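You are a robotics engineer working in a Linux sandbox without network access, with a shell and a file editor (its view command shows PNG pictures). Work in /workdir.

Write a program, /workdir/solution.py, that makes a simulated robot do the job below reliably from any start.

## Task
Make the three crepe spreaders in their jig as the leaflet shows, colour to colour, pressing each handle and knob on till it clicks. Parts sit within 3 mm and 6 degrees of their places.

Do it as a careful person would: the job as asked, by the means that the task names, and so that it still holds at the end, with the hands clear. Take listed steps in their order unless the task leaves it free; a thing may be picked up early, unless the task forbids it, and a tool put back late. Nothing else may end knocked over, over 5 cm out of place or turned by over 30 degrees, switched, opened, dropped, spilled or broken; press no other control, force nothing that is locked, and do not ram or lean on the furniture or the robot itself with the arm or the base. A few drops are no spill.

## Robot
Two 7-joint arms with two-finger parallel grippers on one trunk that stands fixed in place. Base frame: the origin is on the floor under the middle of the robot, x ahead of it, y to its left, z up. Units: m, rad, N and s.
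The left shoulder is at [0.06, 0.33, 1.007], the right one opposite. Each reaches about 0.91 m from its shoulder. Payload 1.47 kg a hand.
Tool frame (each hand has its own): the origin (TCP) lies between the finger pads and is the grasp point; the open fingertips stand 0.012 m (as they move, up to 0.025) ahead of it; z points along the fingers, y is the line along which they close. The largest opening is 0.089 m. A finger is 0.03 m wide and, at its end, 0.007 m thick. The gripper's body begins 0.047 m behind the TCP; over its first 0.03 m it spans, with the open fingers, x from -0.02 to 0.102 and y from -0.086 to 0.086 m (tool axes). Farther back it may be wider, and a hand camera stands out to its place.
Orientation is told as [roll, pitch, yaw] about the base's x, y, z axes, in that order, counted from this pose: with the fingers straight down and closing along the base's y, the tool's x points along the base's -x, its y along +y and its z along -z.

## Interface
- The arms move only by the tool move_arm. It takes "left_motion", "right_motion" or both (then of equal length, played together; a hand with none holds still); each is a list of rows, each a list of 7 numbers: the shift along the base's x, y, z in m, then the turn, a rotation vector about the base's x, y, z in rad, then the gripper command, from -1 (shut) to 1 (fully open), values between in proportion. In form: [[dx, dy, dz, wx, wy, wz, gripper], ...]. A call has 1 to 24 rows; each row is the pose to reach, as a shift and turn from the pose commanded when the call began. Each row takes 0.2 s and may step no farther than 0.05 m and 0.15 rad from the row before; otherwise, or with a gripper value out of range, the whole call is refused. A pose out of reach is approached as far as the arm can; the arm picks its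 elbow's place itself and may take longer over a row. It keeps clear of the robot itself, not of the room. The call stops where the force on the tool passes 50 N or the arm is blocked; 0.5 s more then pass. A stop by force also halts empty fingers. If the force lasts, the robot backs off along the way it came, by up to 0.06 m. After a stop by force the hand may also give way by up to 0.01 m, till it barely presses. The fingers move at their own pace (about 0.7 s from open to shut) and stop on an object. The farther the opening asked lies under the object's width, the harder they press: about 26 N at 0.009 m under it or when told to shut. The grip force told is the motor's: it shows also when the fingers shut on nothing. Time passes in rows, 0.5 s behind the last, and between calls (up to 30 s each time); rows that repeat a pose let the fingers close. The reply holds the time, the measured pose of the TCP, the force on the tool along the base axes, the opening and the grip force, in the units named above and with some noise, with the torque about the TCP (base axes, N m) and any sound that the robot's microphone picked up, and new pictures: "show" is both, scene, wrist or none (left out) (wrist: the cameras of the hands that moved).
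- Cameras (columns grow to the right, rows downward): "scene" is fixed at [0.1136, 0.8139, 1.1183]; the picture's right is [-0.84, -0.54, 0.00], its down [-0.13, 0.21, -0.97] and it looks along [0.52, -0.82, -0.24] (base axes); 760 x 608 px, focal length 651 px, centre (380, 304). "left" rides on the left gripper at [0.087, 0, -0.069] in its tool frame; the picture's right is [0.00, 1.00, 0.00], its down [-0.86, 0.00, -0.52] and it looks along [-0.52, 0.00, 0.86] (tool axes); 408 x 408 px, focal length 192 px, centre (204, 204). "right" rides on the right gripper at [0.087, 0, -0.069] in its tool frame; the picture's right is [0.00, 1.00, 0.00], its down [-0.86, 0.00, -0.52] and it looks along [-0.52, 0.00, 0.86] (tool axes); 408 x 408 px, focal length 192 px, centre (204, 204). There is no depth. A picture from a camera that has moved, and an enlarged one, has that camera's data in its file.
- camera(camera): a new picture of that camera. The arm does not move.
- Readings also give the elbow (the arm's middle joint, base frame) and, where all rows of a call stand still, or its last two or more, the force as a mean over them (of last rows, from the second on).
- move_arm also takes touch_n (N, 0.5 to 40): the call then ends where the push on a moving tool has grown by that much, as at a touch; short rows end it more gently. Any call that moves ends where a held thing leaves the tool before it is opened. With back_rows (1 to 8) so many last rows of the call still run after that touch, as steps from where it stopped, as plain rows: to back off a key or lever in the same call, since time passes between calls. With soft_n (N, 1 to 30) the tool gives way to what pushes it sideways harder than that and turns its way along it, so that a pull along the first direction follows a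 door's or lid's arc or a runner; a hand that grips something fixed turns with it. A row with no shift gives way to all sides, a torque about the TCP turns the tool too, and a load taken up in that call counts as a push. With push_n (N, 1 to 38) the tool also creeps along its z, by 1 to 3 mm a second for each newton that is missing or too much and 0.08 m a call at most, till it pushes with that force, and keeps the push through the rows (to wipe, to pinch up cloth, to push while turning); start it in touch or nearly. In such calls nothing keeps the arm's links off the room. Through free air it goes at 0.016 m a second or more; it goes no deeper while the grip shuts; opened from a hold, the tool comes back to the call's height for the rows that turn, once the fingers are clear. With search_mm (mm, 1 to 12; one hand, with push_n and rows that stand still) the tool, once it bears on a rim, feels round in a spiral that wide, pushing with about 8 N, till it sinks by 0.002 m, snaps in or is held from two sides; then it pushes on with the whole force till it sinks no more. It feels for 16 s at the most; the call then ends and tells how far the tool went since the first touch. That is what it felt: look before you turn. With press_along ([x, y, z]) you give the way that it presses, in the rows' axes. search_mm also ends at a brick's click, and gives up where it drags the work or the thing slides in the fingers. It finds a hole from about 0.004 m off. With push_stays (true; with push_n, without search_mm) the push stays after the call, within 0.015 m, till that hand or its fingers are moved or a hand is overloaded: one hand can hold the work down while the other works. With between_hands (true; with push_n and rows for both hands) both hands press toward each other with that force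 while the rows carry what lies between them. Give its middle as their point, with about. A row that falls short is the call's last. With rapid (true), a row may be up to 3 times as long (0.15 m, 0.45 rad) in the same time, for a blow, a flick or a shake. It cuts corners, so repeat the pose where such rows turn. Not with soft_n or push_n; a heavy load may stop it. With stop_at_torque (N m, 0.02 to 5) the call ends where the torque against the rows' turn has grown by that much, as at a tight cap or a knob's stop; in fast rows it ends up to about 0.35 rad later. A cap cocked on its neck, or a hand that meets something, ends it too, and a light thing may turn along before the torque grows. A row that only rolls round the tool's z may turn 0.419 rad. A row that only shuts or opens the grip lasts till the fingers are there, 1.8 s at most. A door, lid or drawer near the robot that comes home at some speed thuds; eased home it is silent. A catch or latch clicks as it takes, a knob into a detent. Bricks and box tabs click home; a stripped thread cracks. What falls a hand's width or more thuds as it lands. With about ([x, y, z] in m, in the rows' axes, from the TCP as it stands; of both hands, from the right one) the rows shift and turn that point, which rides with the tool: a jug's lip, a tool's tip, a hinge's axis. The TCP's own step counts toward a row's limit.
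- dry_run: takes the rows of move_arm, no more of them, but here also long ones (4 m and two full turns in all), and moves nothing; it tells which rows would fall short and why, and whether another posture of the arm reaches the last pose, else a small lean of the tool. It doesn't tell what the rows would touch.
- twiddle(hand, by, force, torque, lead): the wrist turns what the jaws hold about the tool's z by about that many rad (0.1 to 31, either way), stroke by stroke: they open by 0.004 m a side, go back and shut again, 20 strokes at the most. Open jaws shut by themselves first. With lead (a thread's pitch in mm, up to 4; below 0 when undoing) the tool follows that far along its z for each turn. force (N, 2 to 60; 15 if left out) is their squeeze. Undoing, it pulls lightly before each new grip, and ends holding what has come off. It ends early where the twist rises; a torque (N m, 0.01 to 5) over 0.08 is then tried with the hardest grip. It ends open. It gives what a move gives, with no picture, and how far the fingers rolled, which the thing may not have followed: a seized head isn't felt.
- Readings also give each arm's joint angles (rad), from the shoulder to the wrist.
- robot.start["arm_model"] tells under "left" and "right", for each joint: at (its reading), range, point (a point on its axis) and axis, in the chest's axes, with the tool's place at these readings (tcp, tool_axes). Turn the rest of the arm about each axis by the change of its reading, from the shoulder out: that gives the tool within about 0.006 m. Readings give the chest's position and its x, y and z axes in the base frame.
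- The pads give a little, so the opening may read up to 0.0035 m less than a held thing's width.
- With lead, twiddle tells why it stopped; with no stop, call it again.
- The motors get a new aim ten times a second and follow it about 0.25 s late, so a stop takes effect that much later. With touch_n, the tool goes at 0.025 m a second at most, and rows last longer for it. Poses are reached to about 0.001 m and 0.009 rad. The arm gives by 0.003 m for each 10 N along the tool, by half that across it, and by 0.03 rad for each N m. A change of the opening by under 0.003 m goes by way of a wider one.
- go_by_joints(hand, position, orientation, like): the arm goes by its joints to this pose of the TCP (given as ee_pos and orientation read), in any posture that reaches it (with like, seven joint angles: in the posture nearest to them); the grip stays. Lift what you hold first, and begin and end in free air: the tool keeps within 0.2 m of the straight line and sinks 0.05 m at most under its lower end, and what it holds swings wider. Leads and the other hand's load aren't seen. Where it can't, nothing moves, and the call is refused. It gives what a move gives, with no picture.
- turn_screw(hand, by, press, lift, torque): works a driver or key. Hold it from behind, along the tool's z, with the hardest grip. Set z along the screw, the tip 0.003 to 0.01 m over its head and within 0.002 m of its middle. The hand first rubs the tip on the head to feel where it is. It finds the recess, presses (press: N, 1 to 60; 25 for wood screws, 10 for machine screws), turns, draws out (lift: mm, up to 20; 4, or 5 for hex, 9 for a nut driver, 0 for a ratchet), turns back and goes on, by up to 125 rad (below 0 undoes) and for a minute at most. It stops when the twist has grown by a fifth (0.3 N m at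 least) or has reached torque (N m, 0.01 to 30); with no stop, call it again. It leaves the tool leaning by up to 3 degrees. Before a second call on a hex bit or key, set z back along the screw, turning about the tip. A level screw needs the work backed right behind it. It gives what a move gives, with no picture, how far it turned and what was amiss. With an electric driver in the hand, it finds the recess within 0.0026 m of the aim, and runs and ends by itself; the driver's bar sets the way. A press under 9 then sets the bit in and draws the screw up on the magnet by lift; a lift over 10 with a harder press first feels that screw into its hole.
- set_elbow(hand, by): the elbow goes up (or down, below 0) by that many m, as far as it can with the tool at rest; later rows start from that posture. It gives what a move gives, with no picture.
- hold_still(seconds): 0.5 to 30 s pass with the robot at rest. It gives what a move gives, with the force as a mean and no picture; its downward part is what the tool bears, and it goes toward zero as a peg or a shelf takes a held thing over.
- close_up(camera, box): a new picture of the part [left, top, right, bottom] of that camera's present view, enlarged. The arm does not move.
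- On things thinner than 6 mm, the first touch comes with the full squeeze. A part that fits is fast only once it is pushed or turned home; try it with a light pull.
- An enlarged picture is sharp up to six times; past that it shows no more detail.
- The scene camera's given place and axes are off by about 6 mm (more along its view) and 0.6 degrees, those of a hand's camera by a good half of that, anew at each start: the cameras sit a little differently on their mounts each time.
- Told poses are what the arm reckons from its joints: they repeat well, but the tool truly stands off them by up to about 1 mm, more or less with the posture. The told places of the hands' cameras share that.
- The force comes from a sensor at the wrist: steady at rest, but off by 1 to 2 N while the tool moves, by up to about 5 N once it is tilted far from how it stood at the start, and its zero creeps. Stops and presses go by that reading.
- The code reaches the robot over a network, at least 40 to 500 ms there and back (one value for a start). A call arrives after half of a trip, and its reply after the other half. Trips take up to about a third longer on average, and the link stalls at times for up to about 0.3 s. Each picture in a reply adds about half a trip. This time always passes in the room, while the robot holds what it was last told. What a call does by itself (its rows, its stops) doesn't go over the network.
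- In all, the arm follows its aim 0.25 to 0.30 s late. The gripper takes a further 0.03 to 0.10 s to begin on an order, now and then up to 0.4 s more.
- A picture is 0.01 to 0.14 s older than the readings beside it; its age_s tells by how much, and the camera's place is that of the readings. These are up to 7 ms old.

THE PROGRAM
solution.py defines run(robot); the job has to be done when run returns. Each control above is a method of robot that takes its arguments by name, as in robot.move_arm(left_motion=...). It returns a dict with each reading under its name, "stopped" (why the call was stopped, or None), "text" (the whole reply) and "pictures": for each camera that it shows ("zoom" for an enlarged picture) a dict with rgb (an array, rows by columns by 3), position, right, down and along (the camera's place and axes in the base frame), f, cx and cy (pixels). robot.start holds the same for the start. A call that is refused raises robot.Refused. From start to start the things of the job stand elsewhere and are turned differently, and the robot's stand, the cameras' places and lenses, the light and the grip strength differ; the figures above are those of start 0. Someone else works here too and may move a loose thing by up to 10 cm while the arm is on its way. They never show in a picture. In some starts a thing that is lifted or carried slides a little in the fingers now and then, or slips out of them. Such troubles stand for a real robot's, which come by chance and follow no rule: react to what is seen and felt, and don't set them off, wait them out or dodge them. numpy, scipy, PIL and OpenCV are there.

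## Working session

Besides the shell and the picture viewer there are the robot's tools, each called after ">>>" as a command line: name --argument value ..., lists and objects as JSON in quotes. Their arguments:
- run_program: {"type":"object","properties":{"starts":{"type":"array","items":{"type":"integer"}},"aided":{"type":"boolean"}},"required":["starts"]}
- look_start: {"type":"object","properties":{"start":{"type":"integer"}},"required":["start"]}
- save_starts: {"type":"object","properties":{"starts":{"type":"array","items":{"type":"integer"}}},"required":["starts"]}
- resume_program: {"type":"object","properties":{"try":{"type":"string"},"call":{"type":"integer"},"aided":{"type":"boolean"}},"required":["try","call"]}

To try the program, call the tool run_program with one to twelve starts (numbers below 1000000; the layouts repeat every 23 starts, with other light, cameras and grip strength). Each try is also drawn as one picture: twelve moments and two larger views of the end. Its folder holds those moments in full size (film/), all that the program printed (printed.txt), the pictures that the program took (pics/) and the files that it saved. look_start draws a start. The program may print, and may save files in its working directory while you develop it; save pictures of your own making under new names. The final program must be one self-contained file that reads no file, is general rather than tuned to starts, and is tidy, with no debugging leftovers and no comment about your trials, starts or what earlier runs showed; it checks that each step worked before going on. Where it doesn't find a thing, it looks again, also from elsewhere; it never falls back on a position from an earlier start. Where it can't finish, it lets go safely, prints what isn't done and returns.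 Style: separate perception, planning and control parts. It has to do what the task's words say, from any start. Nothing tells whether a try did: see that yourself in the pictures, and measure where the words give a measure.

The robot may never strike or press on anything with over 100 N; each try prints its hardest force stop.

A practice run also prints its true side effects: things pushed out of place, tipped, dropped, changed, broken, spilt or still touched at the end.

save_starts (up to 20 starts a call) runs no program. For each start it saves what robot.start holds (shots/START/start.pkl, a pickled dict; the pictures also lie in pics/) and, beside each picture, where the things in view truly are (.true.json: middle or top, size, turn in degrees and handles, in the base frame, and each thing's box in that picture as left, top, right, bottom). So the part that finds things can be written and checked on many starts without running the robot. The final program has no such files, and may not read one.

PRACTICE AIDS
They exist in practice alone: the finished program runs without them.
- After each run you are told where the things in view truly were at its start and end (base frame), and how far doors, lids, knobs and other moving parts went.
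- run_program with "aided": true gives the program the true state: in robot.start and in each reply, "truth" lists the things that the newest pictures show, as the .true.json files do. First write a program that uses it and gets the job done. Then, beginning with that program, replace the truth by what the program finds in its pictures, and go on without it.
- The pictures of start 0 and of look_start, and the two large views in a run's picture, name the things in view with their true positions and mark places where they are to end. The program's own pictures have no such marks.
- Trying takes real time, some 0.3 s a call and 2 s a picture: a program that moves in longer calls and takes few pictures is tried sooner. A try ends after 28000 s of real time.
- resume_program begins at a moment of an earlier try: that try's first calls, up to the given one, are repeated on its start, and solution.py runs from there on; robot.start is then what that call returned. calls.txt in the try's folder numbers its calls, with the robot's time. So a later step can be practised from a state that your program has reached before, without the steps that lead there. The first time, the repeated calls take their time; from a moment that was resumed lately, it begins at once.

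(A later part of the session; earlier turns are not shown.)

>>> run_program --starts '[80,81,82,83,84,85,86,87]' --aided true

```text
start 80: the program ran to its end; ended at 777 s after 407 calls; force stops 0; side effects: none; picture: runs/017_start80/film.png
truly, at the start (base frame, m): short spreader bar middle [0.674, 0.35, 0.75], turned -170.0 degrees; medium spreader bar middle [0.443, 0.297, 0.75], turned -16.0 degrees; long spreader bar middle [0.696, 0.195, 0.75], turned 69.0 degrees; short spreader handle middle [0.7, -0.315, 0.821], turned -90.0 degrees; red handle knob middle [0.568, -0.213, 0.755], turned 97.0 degrees; medium spreader handle middle [0.7, -0.215, 0.831], turned -90.0 degrees; green handle knob middle [0.629, -0.264, 0.755], turned -100.0 degrees; long spreader handle middle [0.7, -0.265, 0.841], turned -90.0 degrees; blue handle knob middle [0.813, -0.178, 0.755], turned 127.0 degrees; handle stand middle [0.7, -0.265, 0.751], turned -90.0 degrees
truly, at the end (base frame, m): short spreader bar middle [0.641, 0.111, 0.762], turned -90.0 degrees; medium spreader bar middle [0.639, 0.025, 0.762], turned -90.0 degrees; long spreader bar middle [0.64, -0.059, 0.762], turned 90.0 degrees; short spreader handle middle [0.7, -0.315, 0.821], turned -90.0 degrees; red handle knob middle [0.568, -0.213, 0.755], turned 97.0 degrees; medium spreader handle middle [0.7, -0.215, 0.831], turned -90.0 degrees; green handle knob middle [0.629, -0.264, 0.755], turned -100.0 degrees; long spreader handle middle [0.7, -0.265, 0.841], turned -90.0 degrees; blue handle knob middle [0.813, -0.178, 0.755], turned 127.0 degrees; handle stand middle [0.7, -0.265, 0.751], turned -90.0 degrees
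[153] (let go of red bar)
[156] red bar: it slipped out
[428] red bar: it isn't seen in the fingers
[541] (let go of green bar)
[544] green bar: it slipped out
[631] (let go of blue bar)
[634] blue bar: it slipped out
[777] All three spreaders are made.

start 81: the program ran to its end; ended at 424 s after 191 calls; force stops 0; side effects: none; picture: runs/017_start81/film.png
truly, at the start (base frame, m): short spreader bar middle [0.722, 0.363, 0.75], turned -90.0 degrees; medium spreader bar middle [0.571, 0.366, 0.75], turned -54.0 degrees; long spreader bar middle [0.447, 0.196, 0.75], turned 23.0 degrees; short spreader handle middle [0.646, -0.196, 0.821], turned -73.0 degrees; red handle knob middle [0.846, -0.059, 0.755], turned 14.0 degrees; medium spreader handle middle [0.616, -0.101, 0.831], turned -73.0 degrees; green handle knob middle [0.522, -0.097, 0.755], turned 92.0 degrees; long spreader handle middle [0.631, -0.148, 0.841], turned -73.0 degrees; blue handle knob middle [0.41, -0.123, 0.755], turned 143.0 degrees; handle stand middle [0.631, -0.148, 0.751], turned -73.0 degrees
truly, at the end (base frame, m): short spreader bar middle [0.64, 0.21, 0.762], turned 90.0 degrees; medium spreader bar middle [0.639, 0.125, 0.762], turned -90.0 degrees; long spreader bar middle [0.639, 0.04, 0.762], turned 90.0 degrees; short spreader handle middle [0.646, -0.196, 0.821], turned -73.0 degrees; red handle knob middle [0.846, -0.059, 0.755], turned 14.0 degrees; medium spreader handle middle [0.616, -0.101, 0.831], turned -73.0 degrees; green handle knob middle [0.522, -0.097, 0.755], turned 92.0 degrees; long spreader handle middle [0.631, -0.148, 0.841], turned -73.0 degrees; blue handle knob middle [0.41, -0.123, 0.755], turned 143.0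 degrees; handle stand middle [0.631, -0.148, 0.751], turned -73.0 degrees
[157] (let go of red bar)
[161] red bar: it slipped out
[423] All three spreaders are made.

start 82: the program ran to its end; ended at 511 s after 238 calls; force stops 0; side effects: none; picture: runs/017_start82/film.png
truly, at the start (base frame, m): short spreader bar middle [0.404, 0.195, 0.75], turned 138.0 degrees; medium spreader bar middle [0.361, 0.316, 0.75], turned -77.0 degrees; long spreader bar middle [0.668, 0.354, 0.75], turned 10.0 degrees; short spreader handle middle [0.728, -0.212, 0.821], turned -88.0 degrees; red handle knob middle [0.424, -0.022, 0.755], turned 5.0 degrees; medium spreader handle middle [0.724, -0.112, 0.831], turned -88.0 degrees; green handle knob middle [0.611, -0.264, 0.755], turned 72.0 degrees; long spreader handle middle [0.726, -0.162, 0.841], turned -88.0 degrees; blue handle knob middle [0.516, -0.351, 0.755], turned 50.0 degrees; handle stand middle [0.726, -0.162, 0.751], turned -88.0 degrees
truly, at the end (base frame, m): short spreader bar middle [0.64, 0.16, 0.762], turned 90.0 degrees; medium spreader bar middle [0.64, 0.075, 0.762], turned 90.0 degrees; long spreader bar middle [0.64, -0.01, 0.762], turned 90.0 degrees; short spreader handle middle [0.728, -0.212, 0.821], turned -88.0 degrees; red handle knob middle [0.424, -0.022, 0.755], turned 5.0 degrees; medium spreader handle middle [0.724, -0.112, 0.831], turned -88.0 degrees; green handle knob middle [0.611, -0.264, 0.755], turned 72.0 degrees; long spreader handle middle [0.726, -0.162, 0.841], turned -88.0 degrees; blue handle knob middle [0.516, -0.351, 0.755], turned 50.0 degrees; handle stand middle [0.726, -0.162, 0.751], turned -88.0 degrees; spreader leaflet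 middle [0.869, 0.315, 0.873], turned -88.0 degrees
[167] (let go of red bar)
[170] red bar: it slipped out
[264] (let go of green bar)
[267] green bar: it slipped out
[481] (let go of blue bar)
[484] blue bar: it slipped out
[511] All three spreaders are made.

start 83: the program ran to its end; ended at 371 s after 174 calls; force stops 0; side effects: none; picture: runs/017_start83/film.png
truly, at the start (base frame, m): short spreader bar middle [0.458, 0.42, 0.75], turned -141.0 degrees; medium spreader bar middle [0.53, 0.228, 0.75], turned 88.0 degrees; long spreader bar middle [0.699, 0.289, 0.75], turned -165.0 degrees; short spreader handle middle [0.81, -0.262, 0.821], turned -95.0 degrees; red handle knob middle [0.441, -0.063, 0.755], turned 175.0 degrees; medium spreader handle middle [0.819, -0.162, 0.831], turned -95.0 degrees; green handle knob middle [0.435, -0.406, 0.755], turned -67.0 degrees; long spreader handle middle [0.815, -0.212, 0.841], turned -95.0 degrees; blue handle knob middle [0.739, -0.227, 0.755], turned -177.0 degrees
truly, at the end (base frame, m): short spreader bar middle [0.641, 0.11, 0.762], turned 90.0 degrees; medium spreader bar middle [0.641, 0.025, 0.762], turned 90.0 degrees; long spreader bar middle [0.641, -0.06, 0.762], turned -90.0 degrees; short spreader handle middle [0.81, -0.262, 0.821], turned -95.0 degrees; red handle knob middle [0.441, -0.063, 0.755], turned 175.0 degrees; medium spreader handle middle [0.819, -0.162, 0.831], turned -95.0 degrees; green handle knob middle [0.435, -0.406, 0.755], turned -67.0 degrees; long spreader handle middle [0.815, -0.212, 0.841], turned -95.0 degrees; blue handle knob middle [0.739, -0.227, 0.755], turned -177.0 degrees; handle stand middle [0.815, -0.212, 0.751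], turned -95.0 degrees
[186] red bar: the fingers met something
[234] (let go of red bar)
[237] red bar: it slipped out
[371] All three spreaders are made.

start 84: the program ran to its end; ended at 406 s after 158 calls; force stops 0; side effects: none; picture: runs/017_start84/film.png
truly, at the start (base frame, m): short spreader bar middle [0.71, 0.169, 0.75], turned -166.0 degrees; medium spreader bar middle [0.449, 0.1, 0.75], turned -32.0 degrees; long spreader bar middle [0.617, 0.319, 0.75], turned 23.0 degrees; short spreader handle middle [0.654, -0.436, 0.821], turned -115.0 degrees; red handle knob middle [0.68, -0.259, 0.755], turned -63.0 degrees; medium spreader handle middle [0.696, -0.346, 0.831], turned -115.0 degrees; green handle knob middle [0.52, -0.335, 0.755], turned -139.0 degrees; long spreader handle middle [0.675, -0.391, 0.841], turned -115.0 degrees; blue handle knob middle [0.781, -0.399, 0.755], turned -93.0 degrees
truly, at the end (base frame, m): short spreader bar middle [0.641, 0.01, 0.762], turned -90.0 degrees; medium spreader bar middle [0.641, -0.075, 0.762], turned -90.0 degrees; long spreader bar middle [0.639, -0.159, 0.762], turned 90.0 degrees; short spreader handle middle [0.654, -0.436, 0.821], turned -115.0 degrees; red handle knob middle [0.68, -0.259, 0.755], turned -63.0 degrees; medium spreader handle middle [0.696, -0.346, 0.831], turned -115.0 degrees; green handle knob middle [0.52, -0.335, 0.755], turned -139.0 degrees; long spreader handle middle [0.675, -0.391, 0.841], turned -115.0 degrees; blue handle knob middle [0.781, -0.399, 0.755], turned -93.0 degrees; handle stand middle [0.675, -0.391, 0.751], turned -115.0 degrees; spreader leaflet middle [0.887, 0.16, 0.873], turned -89.0 degrees
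[271] (let go of green bar)
[275] green bar: it slipped out
[406] All three spreaders are made.

start 85: the program ran to its end; ended at 524 s after 241 calls; force stops 0; side effects: none; picture: runs/017_start85/film.png
truly, at the start (base frame, m): short spreader bar middle [0.712, 0.337, 0.75], turned 26.0 degrees; medium spreader bar middle [0.378, 0.119, 0.75], turned -83.0 degrees; long spreader bar middle [0.615, 0.272, 0.75], turned 177.0 degrees; short spreader handle middle [0.674, -0.466, 0.821], turned -100.0 degrees; red handle knob middle [0.822, -0.248, 0.755], turned 123.0 degrees; medium spreader handle middle [0.692, -0.367, 0.831], turned -100.0 degrees; green handle knob middle [0.566, -0.282, 0.755], turned 0.0 degrees; long spreader handle middle [0.683, -0.416, 0.841], turned -100.0 degrees; blue handle knob middle [0.468, -0.385, 0.755], turned 155.0 degrees; handle stand middle [0.683, -0.416, 0.751], turned -100.0 degrees
truly, at the end (base frame, m): short spreader bar middle [0.641, 0.01, 0.762], turned 90.0 degrees; medium spreader bar middle [0.641, -0.075, 0.762], turned -90.0 degrees; long spreader bar middle [0.639, -0.16, 0.762], turned 90.0 degrees; short spreader handle middle [0.674, -0.466, 0.821], turned -100.0 degrees; red handle knob middle [0.822, -0.248, 0.755], turned 123.0 degrees; medium spreader handle middle [0.692, -0.367, 0.831], turned -100.0 degrees; green handle knob middle [0.566, -0.282, 0.755], turned 0.0 degrees; long spreader handle middle [0.683, -0.416, 0.841], turned -100.0 degrees; blue handle knob middle [0.468, -0.385, 0.755], turned 155.0 degrees; handle stand middle [0.683, -0.416, 0.751], turned -100.0 degrees
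[241] (let go of blue bar)
[245] blue bar: it slipped out
[292] blue bar: it isn't seen where it was
[524] All three spreaders are made.

start 86: the program ran to its end; ended at 552 s after 276 calls; force stops 0; side effects: none; picture: runs/017_start86/film.png
truly, at the start (base frame, m): short spreader bar middle [0.7, 0.519, 0.75], turned 166.0 degrees; medium spreader bar middle [0.566, 0.517, 0.75], turned -24.0 degrees; long spreader bar middle [0.661, 0.345, 0.75], turned -67.0 degrees; short spreader handle middle [0.669, -0.173, 0.821], turned -105.0 degrees; red handle knob middle [0.49, -0.167, 0.755], turned 26.0 degrees; medium spreader handle middle [0.695, -0.077, 0.831], turned -105.0 degrees; green handle knob middle [0.439, -0.005, 0.755], turned -44.0 degrees; long spreader handle middle [0.682, -0.125, 0.841], turned -105.0 degrees; blue handle knob middle [0.818, -0.115, 0.755], turned 144.0 degrees; handle stand middle [0.682, -0.125, 0.751], turned -105.0 degrees
truly, at the end (base frame, m): short spreader bar middle [0.64, 0.21, 0.762], turned 90.0 degrees; medium spreader bar middle [0.639, 0.125, 0.762], turned 90.0 degrees; long spreader bar middle [0.639, 0.04, 0.762], turned 90.0 degrees; short spreader handle middle [0.669, -0.173, 0.821], turned -105.0 degrees; red handle knob middle [0.49, -0.167, 0.755], turned 26.0 degrees; medium spreader handle middle [0.695, -0.077, 0.831], turned -105.0 degrees; green handle knob middle [0.439, -0.005, 0.755], turned -44.0 degrees; long spreader handle middle [0.682, -0.125, 0.841], turned -105.0 degrees; blue handle knob middle [0.818, -0.115, 0.755], turned 144.0 degrees; handle stand middle [0.682, -0.125, 0.751], turned -105.0 degrees
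[190] green bar: the fingers met something
[232] (let go of green bar)
[236] green bar: it slipped out
[326] (let go of blue bar)
[329] blue bar: it slipped out
[440] blue bar: it can't be fitted as it is held
[552] All three spreaders are made.

start 87: the program ran to its end; ended at 1260 s after 625 calls; force stops 1, the hardest at 61 N; side effects: none; picture: runs/017_start87/film.png
truly, at the start (base frame, m): short spreader bar middle [0.693, 0.346, 0.75], turned -172.0 degrees; medium spreader bar middle [0.626, 0.333, 0.75], turned -169.0 degrees; long spreader bar middle [0.491, 0.369, 0.75], turned -157.0 degrees; short spreader handle middle [0.728, -0.332, 0.821], turned -116.0 degrees; red handle knob middle [0.625, -0.255, 0.755], turned 159.0 degrees; medium spreader handle middle [0.772, -0.243, 0.831], turned -116.0 degrees; green handle knob middle [0.568, -0.304, 0.755], turned -148.0 degrees; long spreader handle middle [0.75, -0.288, 0.841], turned -116.0 degrees; blue handle knob middle [0.429, 0.079, 0.755], turned 9.0 degrees; handle stand middle [0.75, -0.288, 0.751], turned -116.0 degrees
truly, at the end (base frame, m): short spreader bar middle [0.64, 0.11, 0.762], turned -90.0 degrees; medium spreader bar middle [0.641, 0.025, 0.762], turned 90.0 degrees; long spreader bar middle [0.64, -0.06, 0.762], turned -90.0 degrees; short spreader handle middle [0.728, -0.332, 0.821], turned -116.0 degrees; red handle knob middle [0.625, -0.255, 0.755], turned 159.0 degrees; medium spreader handle middle [0.772, -0.243, 0.831], turned -116.0 degrees; green handle knob middle [0.568, -0.304, 0.755], turned -148.0 degrees; long spreader handle middle [0.75, -0.288, 0.841], turned -116.0 degrees; blue handle knob middle [0.429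, 0.079, 0.755], turned 9.0 degrees; spreader leaflet middle [0.889, 0.235, 0.873], turned -81.0 degrees; handle stand middle [0.75, -0.288, 0.751], turned -116.0 degrees
[156] (let go of red bar)
[160] red bar: it slipped out
[250] (let go of green bar)
[253] green bar: it slipped out
[461] green bar: it isn't seen where it was
[831] green bar: it wasn't found
[861] (let go of blue bar)
[864] blue bar: it slipped out
[1133] blue bar: it slipped out
[1260] All three spreaders are made.
```

```bash
cd /workdir; ls runs | tail -12; wc -l src/*.py; cat dev/seg.sh; cat dev/drop.py
```

```text
016_start76
016_start77
016_start78
016_start79
017_start80
017_start81
017_start82
017_start83
017_start84
017_start85
017_start86
017_start87
   122 src/a_head.py
   285 src/b_shapes.py
   513 src/c_percept.py
   513 src/d_plan.py
   142 src/e_hand.py
   455 src/f_job.py
    97 src/z_dev.py
  2127 total
#!/bin/bash
# seg.sh RUN t0 t1 [width]
awk -v a=$2 -v b=$3 '{t=substr($0,2,6)+0} t>=a && t<=b' /workdir/runs/$1/log.txt | sed -e 's/array(//g; s/  */ /g; s/{.show.: .wrist.}/LOOK/; s/the force on the tool changed.*/touch/; s/stopped in row//; s/(\(left\|right\) hand)//' | cut -c1-${4:-200}

# ---- DEV ONLY: let go of parts at random, to practise recovering them ----
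_P = {'bar': 0.35, 'handle': 0.3, 'knob': 0.3}
_seen = set(); _rng = []
_travel = Job.travel
def _tr(self, hand, goal):
    part = hand.part
    if not _rng: _rng.append(np.random.default_rng(int(np.asarray(self.robot.start['pictures']['left']['rgb'], np.int64).sum())))
    rng = _rng[0]
    if part is not None and part not in _seen:
        _seen.add(part)
        if rng.random() < _P[part.kind]:
            for route in islice(self.room(hand).routes(hand.tool, hand.joints, goal), 4):
                path = route.path
                if hand.can_follow(list(path)):
                    k = int(rng.integers(0, len(path)))
                    if not hand.glide(Route(path[:k + 1], route.postures[:k + 1])): return False
                    _log('DROP', part, k, len(path), hand.tool[:3, 3]); _print(f"[{_STATE['t']:.0f}] (let go of {part})")
                    hand.asked = part.width + 0.016
                    hand.follow([hand.tool] * 3)
                    hand.asked = 0
                    hand.follow([hand.tool] * 3)
                    return False
    return _travel(self, hand, goal)
Job.travel = _tr
```

```bash
cd /workdir; cat runs/017_start87/printed.txt | cut -c1-200 | head -60; grep -n -i "stop\|blocked" runs/017_start87/log.txt | cut -c1-220 | head -40
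```

```text
[156] (let go of red bar)
[160] red bar: it slipped out
[250] (let go of green bar)
[253] green bar: it slipped out
[461] green bar: it isn't seen where it was
[831] green bar: it wasn't found
[861] (let go of blue bar)
[864] blue bar: it slipped out
[1133] blue bar: it slipped out
[1260] All three spreaders are made.
151:[ 220.9]    #107 l 10 [  0.    0.  -23.1] {'touch_n': 5} p=[0.6422, 0.1112, 0.7882] w=0.022 F=[0.1, 0.1, -0.1] q=[ 0.36  0.71 -0.    1.56 -0.01  0.86  0.38] STOP stopped in row 8 (left hand): the force on the tool ch
152:[ 224.6]    #108 l 3 [0. 0. 0.] {'push_n': 9, 'search_mm': 3} p=[0.642, 0.111, 0.779] w=0.022 F=[-0.4, 0.2, 1.1] STOP stopped in row 3 (left hand): it sank and bears again, or is held from two sides; the commanded po
218:[ 320.7]    #155 l 8 [  0.    0.  -14.9] {'touch_n': 4} p=[0.6214, 0.432, 0.8145] w=0.02 F=[0.5, 3.1, 4.2] STOP stopped in row 8 (left hand): the force on the tool changed by as much as was asked; the commanded pose 
345:[ 540.7]    #262 l 11 [  -0.1   -0.3 -224.9]  p=[0.6569, 0.4931, 0.8883] w=0.0888 F=[-0.6, 2.0, 9.5] q=[ 0.73  1.02 -0.96  1.54 -0.41  1.06  1.9 ] STOP stopped in row 11 (left hand): the force on the tool passed its 
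546:[ 936.8]    #442 l 23 [-121.6  198.   -30.4]  p=[0.4383, 0.2848, 0.8856] w=0.02 F=[-2.8, 0.4, 1.5] q=[-0.44  1.11  0.53  1.21  0.2   2.32 -2.53] STOP stopped in row 23 (left hand): the arm was blocked (forearm on som
551:[ 945.4]    #448 l 8 [  0.   0. -15.] {'touch_n': 4} p=[0.4187, 0.2942, 0.8298] w=0.02 F=[-2.7, 0.0, 0.8] STOP stopped in row 8 (left hand): the force on the tool changed by as much as was asked; the commanded pose n
648:[1086.9]    #528 l 8 [  0.    0.  -14.7] {'touch_n': 4} p=[0.4915, 0.3364, 0.7721] w=0.022 F=[-0.3, -0.6, 0.6] STOP stopped in row 8 (left hand): the force on the tool changed by as much as was asked; the commanded p
680:[1133.3]    #552 l 24 [ 169.8 -395.7   14.3]  p=[0.5607, 0.1258, 0.8539] w=0.0 F=[0.0, -2.0, -0.2] q=[ 0.17  0.27  0.24  2.12 -0.24  0.57  0.58] heard: thud STOP stopped in row 14 (left hand): the held thing left the
732:[1196.3]    #591 l 10 [  0.    0.  -23.1] {'touch_n': 5} p=[0.6383, -0.06, 0.7826] w=0.022 F=[1.4, 0.3, 1.0] q=[ 1.29  1.01 -0.78  1.59  0.62  0.42  0.38] STOP stopped in row 10 (left hand): the force on the tool cha
776:[1256.4]    #622 l 10 [  0.   0. -23.] {'touch_n': 5} p=[0.6413, 0.0254, 0.7788] w=0.022 F=[0.5, -0.6, 0.2] q=[ 0.41  0.86  0.1   1.32 -0.09  0.96  0.54] STOP stopped in row 10 (left hand): the force on the tool chan
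```

```bash
cd /workdir; cat src/a_head.py src/e_hand.py src/f_job.py
```

```text
"""Assemble three crepe spreaders in their jig: first the bars, then the handles, then the knobs.

Parts of the program:
  shapes      what the things look like and how much room they take
  perception  finds the things in the hand cameras' pictures and fits their outlines
  planning    chooses grasps and clear paths with a model of the arms
  control     moves the hands, and checks every step by sight, force and sound

Poses are 4 x 4 matrices in the base frame. Units: m, rad, N.
"""
import re
from collections import namedtuple
from contextlib import suppress
from itertools import groupby, islice, product

import cv2
import numpy as np
from scipy.optimize import least_squares
from scipy.spatial.transform import Rotation

# ======================================================================================
# Geometry
# ======================================================================================

X, Y, Z = np.eye(3)


def turn(vector):
    """Rotation matrix of a rotation vector."""
    return cv2.Rodrigues(np.asarray(vector, float))[0]


def turn_vector(matrix):
    return Rotation.from_matrix(matrix).as_rotvec()


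def pose(position=(0, 0, 0), rotation=None):
    result = np.eye(4)
    result[:3, 3] = position
    if rotation is not None:
        result[:3, :3] = rotation
    return result


def inverse(frame):
    return pose(-frame[:3, 3] @ frame[:3, :3], frame[:3, :3].T)


def carry(frame, points):
    """Points given in a frame, told in that frame's parent."""
    return np.asarray(points) @ frame[:3, :3].T + frame[:3, 3]


def shifted(frame, shift):
    return pose(frame[:3, 3] + shift, frame[:3, :3])


def unit(vectors):
    return vectors / (np.linalg.norm(vectors, axis=-1, keepdims=True) + 1e-12)


def wrap(angle):
    return (angle + np.pi) % (2 * np.pi) - np.pi


def heading_of(vector):
    return np.arctan2(vector[1], vector[0])


def angle_between(a, b):
    return float(np.arccos(np.clip(unit(a) @ unit(b), -1, 1)))


def is_upright(frame):
    return angle_between(frame[:3, 2], Z) < 0.3


def ramp(value, low, high):
    return np.clip((value - low) / (high - low), 0, 1)


class Boxes:
    """A set of turned boxes, each a frame and three half sizes."""

    def __init__(self, boxes):
        boxes = list(boxes)
        frames = np.array([frame for frame, _ in boxes]).reshape(-1, 4, 4)
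        self.half = np.array([half for _, half in boxes]).reshape(-1, 3)
        self.axes = frames[:, :3, :3].transpose(1, 0, 2).reshape(3, -1)
        self.offset = np.einsum('bi,bij->bj', frames[:, :3, 3], frames[:, :3, :3])

    def local(self, points):
        return (points @ self.axes).reshape(len(points), -1, 3) - self.offset

    def distance(self, points):
        """Signed distance of each point from the nearest box."""
        if not len(self.half):
            return np.ones(len(points))
        over = np.abs(self.local(points)) - self.half
        outside = np.sqrt(np.square(np.maximum(over, 0)).sum(-1))
        return (outside + np.minimum(over.max(-1), 0)).min(1)

    def hide(self, eye, points):
        """Whether a box lies between the eye and each point."""
        if not len(self.half) or not len(points):
            return np.zeros(len(points), bool)
        start = self.local(eye[None])
        way = self.local(points + 0.002 * unit(eye - points)) - start + 1e-12
        a, b = (-self.half - start) / way, (self.half - start) / way
        enter, leave = np.minimum(a, b).max(-1), np.maximum(a, b).min(-1)
        return ((enter < leave) & (enter < 1) & (leave > 0)).any(1)


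def box(low, high):
    low, high = np.minimum(low, high), np.maximum(low, high)
    return pose((low + high) / 2), (high - low) / 2


def placed(frame, boxes):
    return [(frame @ inner, half) for inner, half in boxes]


# ======================================================================================
# Control: one hand
# ======================================================================================

FINGERS_DOWN = np.diag([-1.0, 1.0, -1.0])
TOUCH = 6


class Setback(Exception):
    """A step didn't work out."""


class Lost(Setback):
    """A part is nowhere to be seen, or lies where no hand can take it."""


class Jammed(Setback):
    """A part didn't go into its seat."""


class Hand(Arm):
    """An arm with its gripper and its camera."""

    def __init__(self, robot, side):
        super().__init__(robot.start, side)
        self.robot, self.lens = robot, Lens()
        self.asked = FULL_OPENING
        self.part = self.hold = None
        self.lag = np.zeros(3)
        self.clicked = False
        self.read(robot.start)

    def read(self, reply):
        angles = reply[f'{self.side}_orientation']
        self.tool = pose(reply[f'{self.side}_ee_pos'], Rotation.from_euler('xyz', angles).as_matrix() @ FINGERS_DOWN)
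        self.joints = np.array(reply[f'{self.side}_joint angles'])
        self.opening = reply[f'{self.side}_width']
        self.force = np.array(reply[f'{self.side}_ft_force'])
        self.clicked |= bool(re.search('heard.*(snap|click)', reply['text']))
        return reply

    def rows(self, path):
        """A path as the robot takes it; turns of more than half a circle run on without a jump."""
        grip = float(np.clip(2 * self.asked / FULL_OPENING - 1, -1, 1))
        rows, last = [], np.zeros(3)
        for tool in path:
            short = turn_vector(tool[:3, :3] @ self.tool[:3, :3].T)
            last = min(short, short - 2 * np.pi * unit(short), key=lambda vector: np.linalg.norm(vector - last))
            rows.append([*(tool[:3, 3] - self.tool[:3, 3]).tolist(), *last.tolist(), grip])
        return {f'{self.side}_motion': rows}

    def is_at(self, tool, distance=0.012):
        return (np.linalg.norm(tool[:3, 3] - self.tool[:3, 3]) < distance
                and np.linalg.norm(turn_vector(tool[:3, :3] @ self.tool[:3, :3].T)) < 0.04)

    def can_follow(self, path):
        return 'fall short' not in self.robot.dry_run(**self.rows(path[::-(len(path) // -23)][:23] + path[-1:]))['text']

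    def follow(self, path, **options):
        """Moves through the poses; tells whether it came to the last one unstopped."""
        for first in range(0, len(path), 24):
            piece = path[first:first + 24]
            stopped = self.read(self.robot.move_arm(**self.rows(piece), **options))['stopped']
            self.lag = np.zeros(3) if stopped else self.tool[:3, 3] - piece[-1][:3, 3]
            if stopped or not self.is_at(piece[-1]):
                return False
        return True

    def glide(self, route):
        """Follows a route through free air; through its restless steps the arm is led by its joints."""
        by_joints = restless(np.vstack([self.joints, route.postures]))
        for led, steps in groupby(range(len(route.path)), key=lambda step: by_joints[step]):
            steps = list(steps)
            if not (all(self.swing(route.postures[step], route.path[step], splits=0) for step in steps) if led
                    else self.follow(route.path[steps])):
                return False
        return True

    def feel_to(self, tool, force=TOUCH, step=0.005):
        """Moves slowly in a line, and stops at a touch."""
        return self.follow(straight(self.tool, tool, step), touch_n=force)

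    def settle(self, tool):
        """Corrects what a move has left over."""
        for _ in range(2):
            if self.is_at(tool) and not self.is_at(tool, 0.0012):
                self.follow([tool])

    def feel_round(self, force, millimetres):
        """Presses down, feeling round on a rim till the held part sinks in."""
        self.read(self.robot.move_arm(**self.rows([self.tool] * 3), push_n=force, search_mm=millimetres,
                                      press_along=[0, 0, -1]))

    def feel_down(self, depth, force, step):
        """Goes down till it meets the force, and takes back what went into pressing."""
        self.feel_to(shifted(self.tool, -Z * depth), force, step)
        if np.linalg.norm(self.lag) > 0.001:
            self.follow([shifted(self.tool, self.lag)])

    def swing(self, joints, tool=None, splits=2):
        """Goes by the joints to a posture in free air, in halves where the robot refuses the whole way."""
        tool = self.forward(joints[None])[0][0] if tool is None else tool
        angles = Rotation.from_matrix(tool[:3, :3] @ FINGERS_DOWN).as_euler('xyz')
        try:
            reply = self.read(self.robot.go_by_joints(hand=self.side, position=tool[:3, 3].tolist(),
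                                                      orientation=angles.tolist(), like=joints.tolist()))
        except self.robot.Refused:
            return (splits > 0 and self.swing((self.joints + joints) / 2, None, splits - 1)
                    and self.swing(joints, tool, splits - 1))
        return self.is_at(tool) and not reply['stopped']

    def set_opening(self, opening):
        if opening != self.asked:
            self.asked = opening
            self.follow([self.tool] * 2)

    def check_load(self):
        """Notes where the held part is now, and makes sure that it is still between the fingers."""
        self.part.pose = self.tool @ self.hold
        if self.opening < 0.003:
            raise Setback('it slipped out')

    def above(self, tool):
        """How far the loaded hand stands above a pose."""
        self.check_load()
        return self.tool[2, 3] - tool[2, 3]

    def look(self):
        return self.view_in(self.read(self.robot.move_arm(**self.rows([self.tool]), show='wrist')))

    def view_in(self, reply):
        return View(reply['pictures'][self.side], self.lens, self.tool, self.opening)

    def zoom(self, view, point, radius):
        """An enlarged picture of a place in the present view."""
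        pixel, depth = view.project(point)
        half = int(np.clip(radius * view.focal / depth, 34, 150))
        left, top = np.clip(pixel - half, 0, view.size - 2 * half).astype(int).tolist()
        reply = self.robot.close_up(camera=self.side, box=[left, top, left + 2 * half, top + 2 * half])
        return View(reply['pictures']['zoom'], self.lens, self.tool, self.opening)


# ======================================================================================
# Control: the job
# ======================================================================================

ATTEMPTS = 21
KNOB_ZOOM = 0.03
PRESSES = (14, 22, 30)
# Where a knob feels for its peg, one place after another: ahead and aside of the aim.
PROBES = 0.001 * np.array([(0, 0), (2, 0), (-2, 0), (0, 2), (0, -2), (3, 2.5), (-3, -2.5), (3, -2.5), (-3, 2.5)])


class Job:
    def __init__(self, robot):
        self.robot, self.world = robot, World()
        self.hands = [Hand(robot, side) for side in ('left', 'right')]
        self.planner = Planner(self.world, self.hands)

    # ---- Getting about -----------------------------------------------------------------

    def room(self, hand):
        if hand.part is None:
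            return Room(self.world, hand, hand.asked)
        return Room(self.world, hand, hand.opening, [hand.part], hand.part, hand.hold)

    def take_one_of(self, hand, routes):
        """Follows the first route that the robot finds in reach; tells whether it came to its end."""
        for route in islice(routes, 4):
            if hand.can_follow(list(route.path)):
                return hand.glide(route)
        return False

    def travel(self, hand, goal):
        return self.take_one_of(hand, self.room(hand).routes(hand.tool, hand.joints, goal))

    def rise(self, hand):
        """Brings a hand above all things: along a line, by its joints, or else feeling its way."""
        for attempt in range(6):
            if hand.tool[2, 3] > OVERHEAD - 0.03:
                return
            room = self.room(hand)
            if attempt or not self.take_one_of(hand, room.ways_up(hand.tool, hand.joints)):
                joints = room.swing_up(hand.joints)
                if joints is None or not hand.swing(joints):
                    hand.feel_to(shifted(hand.tool, 0.05 * Z - 0.01 * attempt * X), force=15)
        raise Setback(f'the {hand.side} hand has no way up')

    def go_home(self, hand):
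        if hand.is_at(hand.home):
            return
        self.rise(hand)
        if not self.room(hand).can_swing(hand.joints, hand.home_joints):
            self.travel(hand, pose((0.5, hand.home[1, 3] - 0.1 * hand.outward, 1.12), hand.tool[:3, :3]))
        if not hand.swing(hand.home_joints, hand.home):
            raise Setback(f'the {hand.side} hand has no way home')

    def swing(self, hand, tool, joints):
        """Brings a hand to a pose above all things, in the given posture, with the other one out of its way."""
        for other in self.hands:
            if other is not hand:
                self.go_home(other)
        self.rise(hand)
        if not self.room(hand).can_swing(hand.joints, joints):
            self.go_home(hand)
        if not hand.swing(joints, tool):
            raise Setback('the arm could not take its posture')

    def come_down(self, hand, approach, opening):
        try:
            self.swing(hand, approach.path[0], approach.postures[0])
            hand.set_opening(opening)
            if not hand.glide(Route(approach.path[1:], approach.postures[1:])):
                raise Setback('the way down was blocked')
        except Setback:
            hand.shunned.append(approach.path[-1])
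            raise

    def face(self, point, distance, shown, hands=None):
        """Brings a camera to where it sees a point, unlike the views shown; gives its hand, or None."""
        options = [(cost + 0.4 * hand.is_at(hand.home), hand, tool) for hand in hands or self.hands
                   for cost, tool in self.planner.viewpoints(hand, point, distance, shown)]
        for _, hand, tool in sorted(options, key=lambda option: option[0]):
            approach = Room(self.world, hand, FULL_OPENING).approach(tool, hand.easiest(tool[None])[0][0])
            if approach:
                with suppress(Setback):
                    self.come_down(hand, approach, FULL_OPENING)
                    return hand
        return None

    # ---- Finding things ----------------------------------------------------------------

    def first_views(self):
        """Views that need no sideways move, for as long as the walls aren't known."""
        for hand in self.hands:
            yield hand.view_in(self.robot.start)
        for hand in self.hands:
            yield hand.look()
        for lean, hand in product((-0.3 * Y, 0.3 * Y, 0.3 * X), self.hands):
            level = hand.tool
            hand.follow(straight(level, pose(level[:3, 3], turn(-lean * hand.outward) @ level[:3, :3])))
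            yield hand.look()
            hand.follow(straight(hand.tool, level))

    def find_jig(self):
        jig = self.world.jig
        for view in self.first_views():
            found = find_upright(jig, [view], self.world)
            if found and found.count > 70:
< truncated lines 372-397 >
...    with suppress(Lost):
                    self.find(part)
        world.place_stand()

    def overlook(self):
        """Surveys the bench from above all things, till everything is found; gives the views."""
        world, views = self.world, []
        for aside, heading, tilt in ((0.28, -0.2, 0.8), (0.36, 0.15, 0.45), (0.12, 0.0, 0.6), (0.08, 0.3, 0.9)):
            for hand in self.hands:
                tool = pose((0.46, world.jig.pose[1, 3] + aside * hand.outward, OVERHEAD + 0.01),
                            attitude(heading * hand.outward, tilt))
                joints = hand.easiest(tool[None])[0][0]
                if self.room(hand).can_swing(hand.home_joints, joints):
                    with suppress(Setback):
                        self.swing(hand, tool, joints)
                        views.append(hand.look())
            self.survey(views)
            if all(thing.pose is not None for thing in (world.leaflet, *world.parts)):
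                break
        return views

    def survey(self, views):
        """Updates the loose things from wide views."""
        world = self.world
        found = find_leaflet(views)
        world.leaflet.pose = world.leaflet.pose if found is None else found
        for part in (*world.handles.values(), *world.bars.values(), *world.knobs.values()):
            found = part.pose is not None and find_again(part, views, world)
            found = found or find_upright(part, views, world)
            if found:
                part.pose = found.pose
            world.place_stand()

    def sight(self, part, point, distance, shown):
        """Looks for a part about a point from a new side; gives the sighting, or None."""
        hand = self.face(point, distance, shown)
        if hand is None:
            return None
        view = hand.look()
        shown.append(view)
        found = find_anyhow(part, view, self.world)
        if part.kind == 'knob' and found:
            view = hand.zoom(view, carry(found.pose, part.middle), KNOB_ZOOM)
            found = best_of([fit_turned_knob(part, found.pose, [view], self.world.boxes())])
        return found and Sighting(found.pose, view)

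    def find(self, part):
        """Looks for a part, first where it was last seen and then all over the bench."""
        shown = []
        for point in self.planner.lookouts(part.last_seen):
            first = self.sight(part, point, 0.3, shown)
            for _ in range(3 if first else 0):
                second = self.sight(part, carry(first.pose, part.middle), 0.22, shown)
                found = second and fit_sightings(part, [first, second], self.world)
                if found is not None:
                    part.pose = found
                    return
                first = second or first
        part.pose = None
        raise Lost("it wasn't found")

    def lose(self, part):
        part.last_seen, part.pose, part.fitted = carry(part.pose, part.middle), None, False

    def missing(self, parts):
        """Those of the parts that no look from several sides shows in their places."""
        shown = []
        for _ in range(4):
            hand = parts and self.face(carry(self.world.seat(parts[0]), parts[0].middle) + 0.02 * Z, 0.26, shown)
            if hand:
                shown.append(hand.look())
                parts = [part for part in parts if not is_seated(part, shown[-1:], self.world)]
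        return parts

    # ---- Handling a part ---------------------------------------------------------------

    def take(self, part, goals, any_way=False):
        """Grasps a part so that it can be brought to one of the goals; gives the hand, or None if no grasp does."""
        for _ in range(4):
            pick = self.planner.pick(part, goals, any_way)
            if pick is None:
                return None
            hand, expected = pick.arm, part.pose
            self.come_down(hand, pick.approach, pick.opening)
            views = [hand.look()]
            found = find_again(part, views, self.world)
            if not found and is_upright(expected):
                found = find_upright(part, views, self.world)
            if not found:
                hand.shunned.append(hand.tool)
                self.lose(part)
                raise Setback("it isn't seen where it was")
            part.pose = min(found.pose @ spins(part), key=lambda at: np.linalg.norm(at - expected))
            if part.apart(expected, part.pose) < 0.012:
                self.grasp(hand, part, pick)
                return hand
        raise Setback('it kept moving')

    def grasp(self, hand, part, pick):
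        """Goes the last stretch to a part, shuts the fingers on it and lifts it."""
        tool = part.pose @ pick.grip
        if not hand.feel_to(tool) and not hand.is_at(tool, 0.003):
            hand.shunned.append(tool)
            hand.feel_to(pick.approach.path[-1])
            self.lose(part)
            raise Setback('the fingers met something')
        hand.settle(tool)
        hand.set_opening(0)
        hand.part, hand.hold = part, hold_of(part, inverse(part.pose) @ hand.tool)
        if not -0.004 < hand.opening - part.width < 0.007:
            hand.shunned.append(tool)
            self.release(hand)
            self.lose(part)
            raise Setback('the fingers missed it')
        hand.follow(straight(hand.tool, shifted(hand.tool, Z * LIFT), 0.012))
        self.check_hold(hand)

    def check_hold(self, hand):
        """Measures how the part lies in the fingers; gives the wide picture."""
        part = hand.part
        hand.check_load()
        views = [hand.look()]
        hand.check_load()
        if part.kind == 'knob':
            views.append(hand.zoom(views[0], carry(part.pose, part.middle), KNOB_ZOOM))
        found = find_held(part, views[-1:], hand.tool @ hand.hold, self.world.boxes(without=[part]))
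        if found:
            part.pose, hand.hold = found.pose, inverse(hand.tool) @ found.pose
        elif part.kind != 'knob' or abs(hand.opening - part.width) > 0.004:
            raise Setback("it isn't seen in the fingers")
        return views[0]

    def bring(self, hand):
        """Carries the held part to where it overlooks its seat; gives the place and the picture."""
        part = hand.part
        for _ in range(4):
            place = self.planner.place(hand, part, hand.hold, [self.world.seat(part)], hand.tool, hand.joints)
            if place is None:
                raise Setback("it can't be fitted as it is held")
            hold, arrived = hand.hold, self.travel(hand, place.watch)
            view = self.check_hold(hand)
            if not arrived:
                hand.shunned.append(place.watch)
            elif part.apart(hold, hand.hold) < 0.008:
                return place, view
        raise Setback("it couldn't be brought there")

    def check_base(self, hand, view):
        """Measures anew where the thing is that the held part goes on."""
        part, views = hand.part, [view]
        if part.kind != 'bar':
            views.append(hand.zoom(view, self.world.seat(part)[:3, 3], 0.025))
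        found = find_base(part, views, self.world)
        if found:
            self.world.base_of(part).pose = found.pose

    def insert(self, hand):
        """Brings the held part over its seat and puts it in."""
        part, world = hand.part, self.world
        for attempt in range(3):
            place, view = self.bring(hand)
            self.check_base(hand, view)

            def over(height, spin=place.spin):
                return shifted(world.seat(part) @ spin @ inverse(hand.hold), Z * height)

            hover, hold = ENTRY[part.kind] + 0.005, hand.hold
            arrived = hand.feel_to(over(hover))
            self.check_hold(hand)
            if arrived and part.apart(hold, hand.hold) < 0.004:
                hand.settle(over(hover))
                if self.lower(hand, over(0), attempt):
                    return
            hand.feel_to(shifted(hand.tool, Z * max(over(hover + 0.012)[2, 3] - hand.tool[2, 3], 0.01)), force=15)
            self.check_hold(hand)
        hand.shunned.append(place.watch)
        raise Jammed("it didn't go in")

    def lower(self, hand, seated, attempt):
        """Lowers a bar into its cradles, or presses a handle or knob on; tells whether it is home."""
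        part, hand.clicked = hand.part, False
        if part.kind == 'bar':
            hand.feel_down(hand.above(seated) + 0.004, force=5, step=0.0025)
            if hand.above(seated) > 0.003:
                hand.feel_round(9, 3)
            return hand.above(seated) < 0.003
        if part.kind == 'handle':
            hand.feel_round(14, 4 + attempt)
        else:
            self.feel_for_peg(hand, seated)
        for force in PRESSES:
            if not hand.clicked and -0.004 < hand.above(seated) < 0.0065:
                hand.feel_down(max(hand.above(seated), 0) + 0.002 + force / 2000, force, step=0.002)
        part.clicked = hand.clicked
        return part.clicked

    def feel_for_peg(self, hand, seated):
        """Sets the held knob down lightly at one place after another, till it slips over the peg."""
        ahead = unit(np.cross(Z, seated[:3, 1]))
        for k, (along, aside) in enumerate(PROBES):
            if k:
                clear = shifted(seated, Z * (PEG + 0.003) + ahead * along + np.cross(Z, ahead) * aside)
                hand.follow([shifted(hand.tool, Z * (clear[2, 3] - hand.tool[2, 3]))] * 2 + [clear])
            hand.feel_down(hand.above(seated) - 0.001, force=5, step=0.0015)
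            if hand.clicked or hand.above(seated) < 0.0065:
                return

    def release(self, hand):
        """Opens the fingers and draws the hand away from the part."""
        part = hand.part
        part.pose = hand.tool @ hand.hold
        hand.part = None
        for spare in (0.02, 0.008):
            opening = max(hand.opening, part.width) + spare
            room = Room(self.world, hand, opening, [part])
            if room.of_hand([hand.tool])[0] > 0:
                break
        hand.set_opening(opening)
        paths = [straight(hand.tool, shifted(hand.tool, way * WATCH_DISTANCE), 0.012) for way in ways_out(hand.tool)]
        least = min(room.of_hand([hand.tool])[0], 0) - 0.002
        hand.follow(next((path for path in paths if room.follow(path, hand.joints, least) is not None), paths[0]))

    def set_down(self, hand):
        """Leaves the held part on a free spot, in the handiest attitude that its hold allows, and sees how it rests."""
        part = hand.part
        for goals in self.planner.rests(part, hand.tool @ hand.hold):
            place = self.planner.place(hand, part, hand.hold, goals, hand.tool, hand.joints)
            if place and self.travel(hand, place.watch):
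                resting = place.goal @ place.spin @ inverse(hand.hold)
                hand.feel_to(shifted(resting, Z * 0.012))
                hand.feel_down(hand.above(resting) + 0.003, force=4, step=0.002)
                break
            hand.check_load()
        else:
            hand.feel_down(hand.tool[2, 3] - TABLE, force=4, step=0.005)
        self.release(hand)
        part.last_seen = carry(part.pose, part.middle)
        self.find(part)

    def rearrange(self, part):
        """Moves a part that can't go to its seat from where it lies, turning it over as far as one grasp can."""
        for goals in self.planner.rests(part, part.pose):
            hand = self.take(part, goals, any_way=True)
            if hand:
                return self.set_down(hand)
        if part.kind == 'knob':
            # In a tight place a knob is taken as a ball, from whichever side has room.
            part.pose = part.turned(part.pose, np.eye(3))
            hand = self.take(part, next(self.planner.rests(part, part.pose)), any_way=True)
            if hand:
                return self.set_down(hand)
        self.lose(part)
        raise Lost('no grasp was found')

    # ---- The steps ---------------------------------------------------------------------

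    def fit_part(self, part):
        """Takes a part a step nearer to being fitted: all the way, unless it has to be turned over first."""
        world = self.world
        if part.pose is None:
            self.find(part)
        if part.kind != 'bar' or part.apart(part.pose, world.seat(part)) > 0.003:
            hand = self.take(part, [world.seat(part)])
            if hand is None:
                return self.rearrange(part)
            self.insert(hand)
            self.release(hand)
            if not part.clicked and not is_seated(part, [hand.look()], world) and self.missing([part]):
                self.lose(part)
                raise Setback("it isn't seen in its place")
        part.pose, part.fitted = world.seat(part), True

    def free_hands(self):
        """Puts down what a hand still holds after a setback, and notes what has slipped out as lost."""
        for hand in self.hands:
            part = hand.part
            if part is not None:
                with suppress(Setback):
                    hand.check_load()
                    self.set_down(hand)
            if hand.part is not None:
                self.release(hand)
                self.lose(part)

    def assemble(self):
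        """Fits the parts step by step as the leaflet shows; a step is begun only when the one before is whole."""
        world = self.world
        tries = dict.fromkeys(world.parts, 0)
        while True:
            waiting = [part for part in world.parts if not part.fitted]
            ready = [part for part in waiting if part.kind == waiting[0].kind and tries[part] < ATTEMPTS]
            if not ready:
                return
            part = min(ready, key=lambda part: tries[part] // 5)
            tries[part] += 1
            try:
                self.fit_part(part)
            except Setback as setback:
                print(f'{part}: {setback}')
                tries[part] += ATTEMPTS // 3 * isinstance(setback, Lost)
                self.free_hands()
                if isinstance(setback, Jammed) and part.kind == 'handle' and self.missing([world.base_of(part)]):
                    self.lose(world.base_of(part))

    def run(self):
        """Does the job; gives the parts that aren't seen fitted at the end."""
        parts = self.world.parts
        try:
            self.get_ready()
            self.assemble()
            # A knob hides its handle, and can't be in its place without it.
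            for part in self.missing([part for part in parts[::-1] if part.fitted and part.kind != 'handle']):
                part.fitted = False
            for hand in self.hands:
                self.go_home(hand)
        except Setback as setback:
            print(setback)
        return [part for part in parts if not part.fitted]


def run(robot):
    undone = Job(robot).run()
    print('Not done: ' + ', '.join(map(str, undone)) if undone else 'All three spreaders are made.')
```

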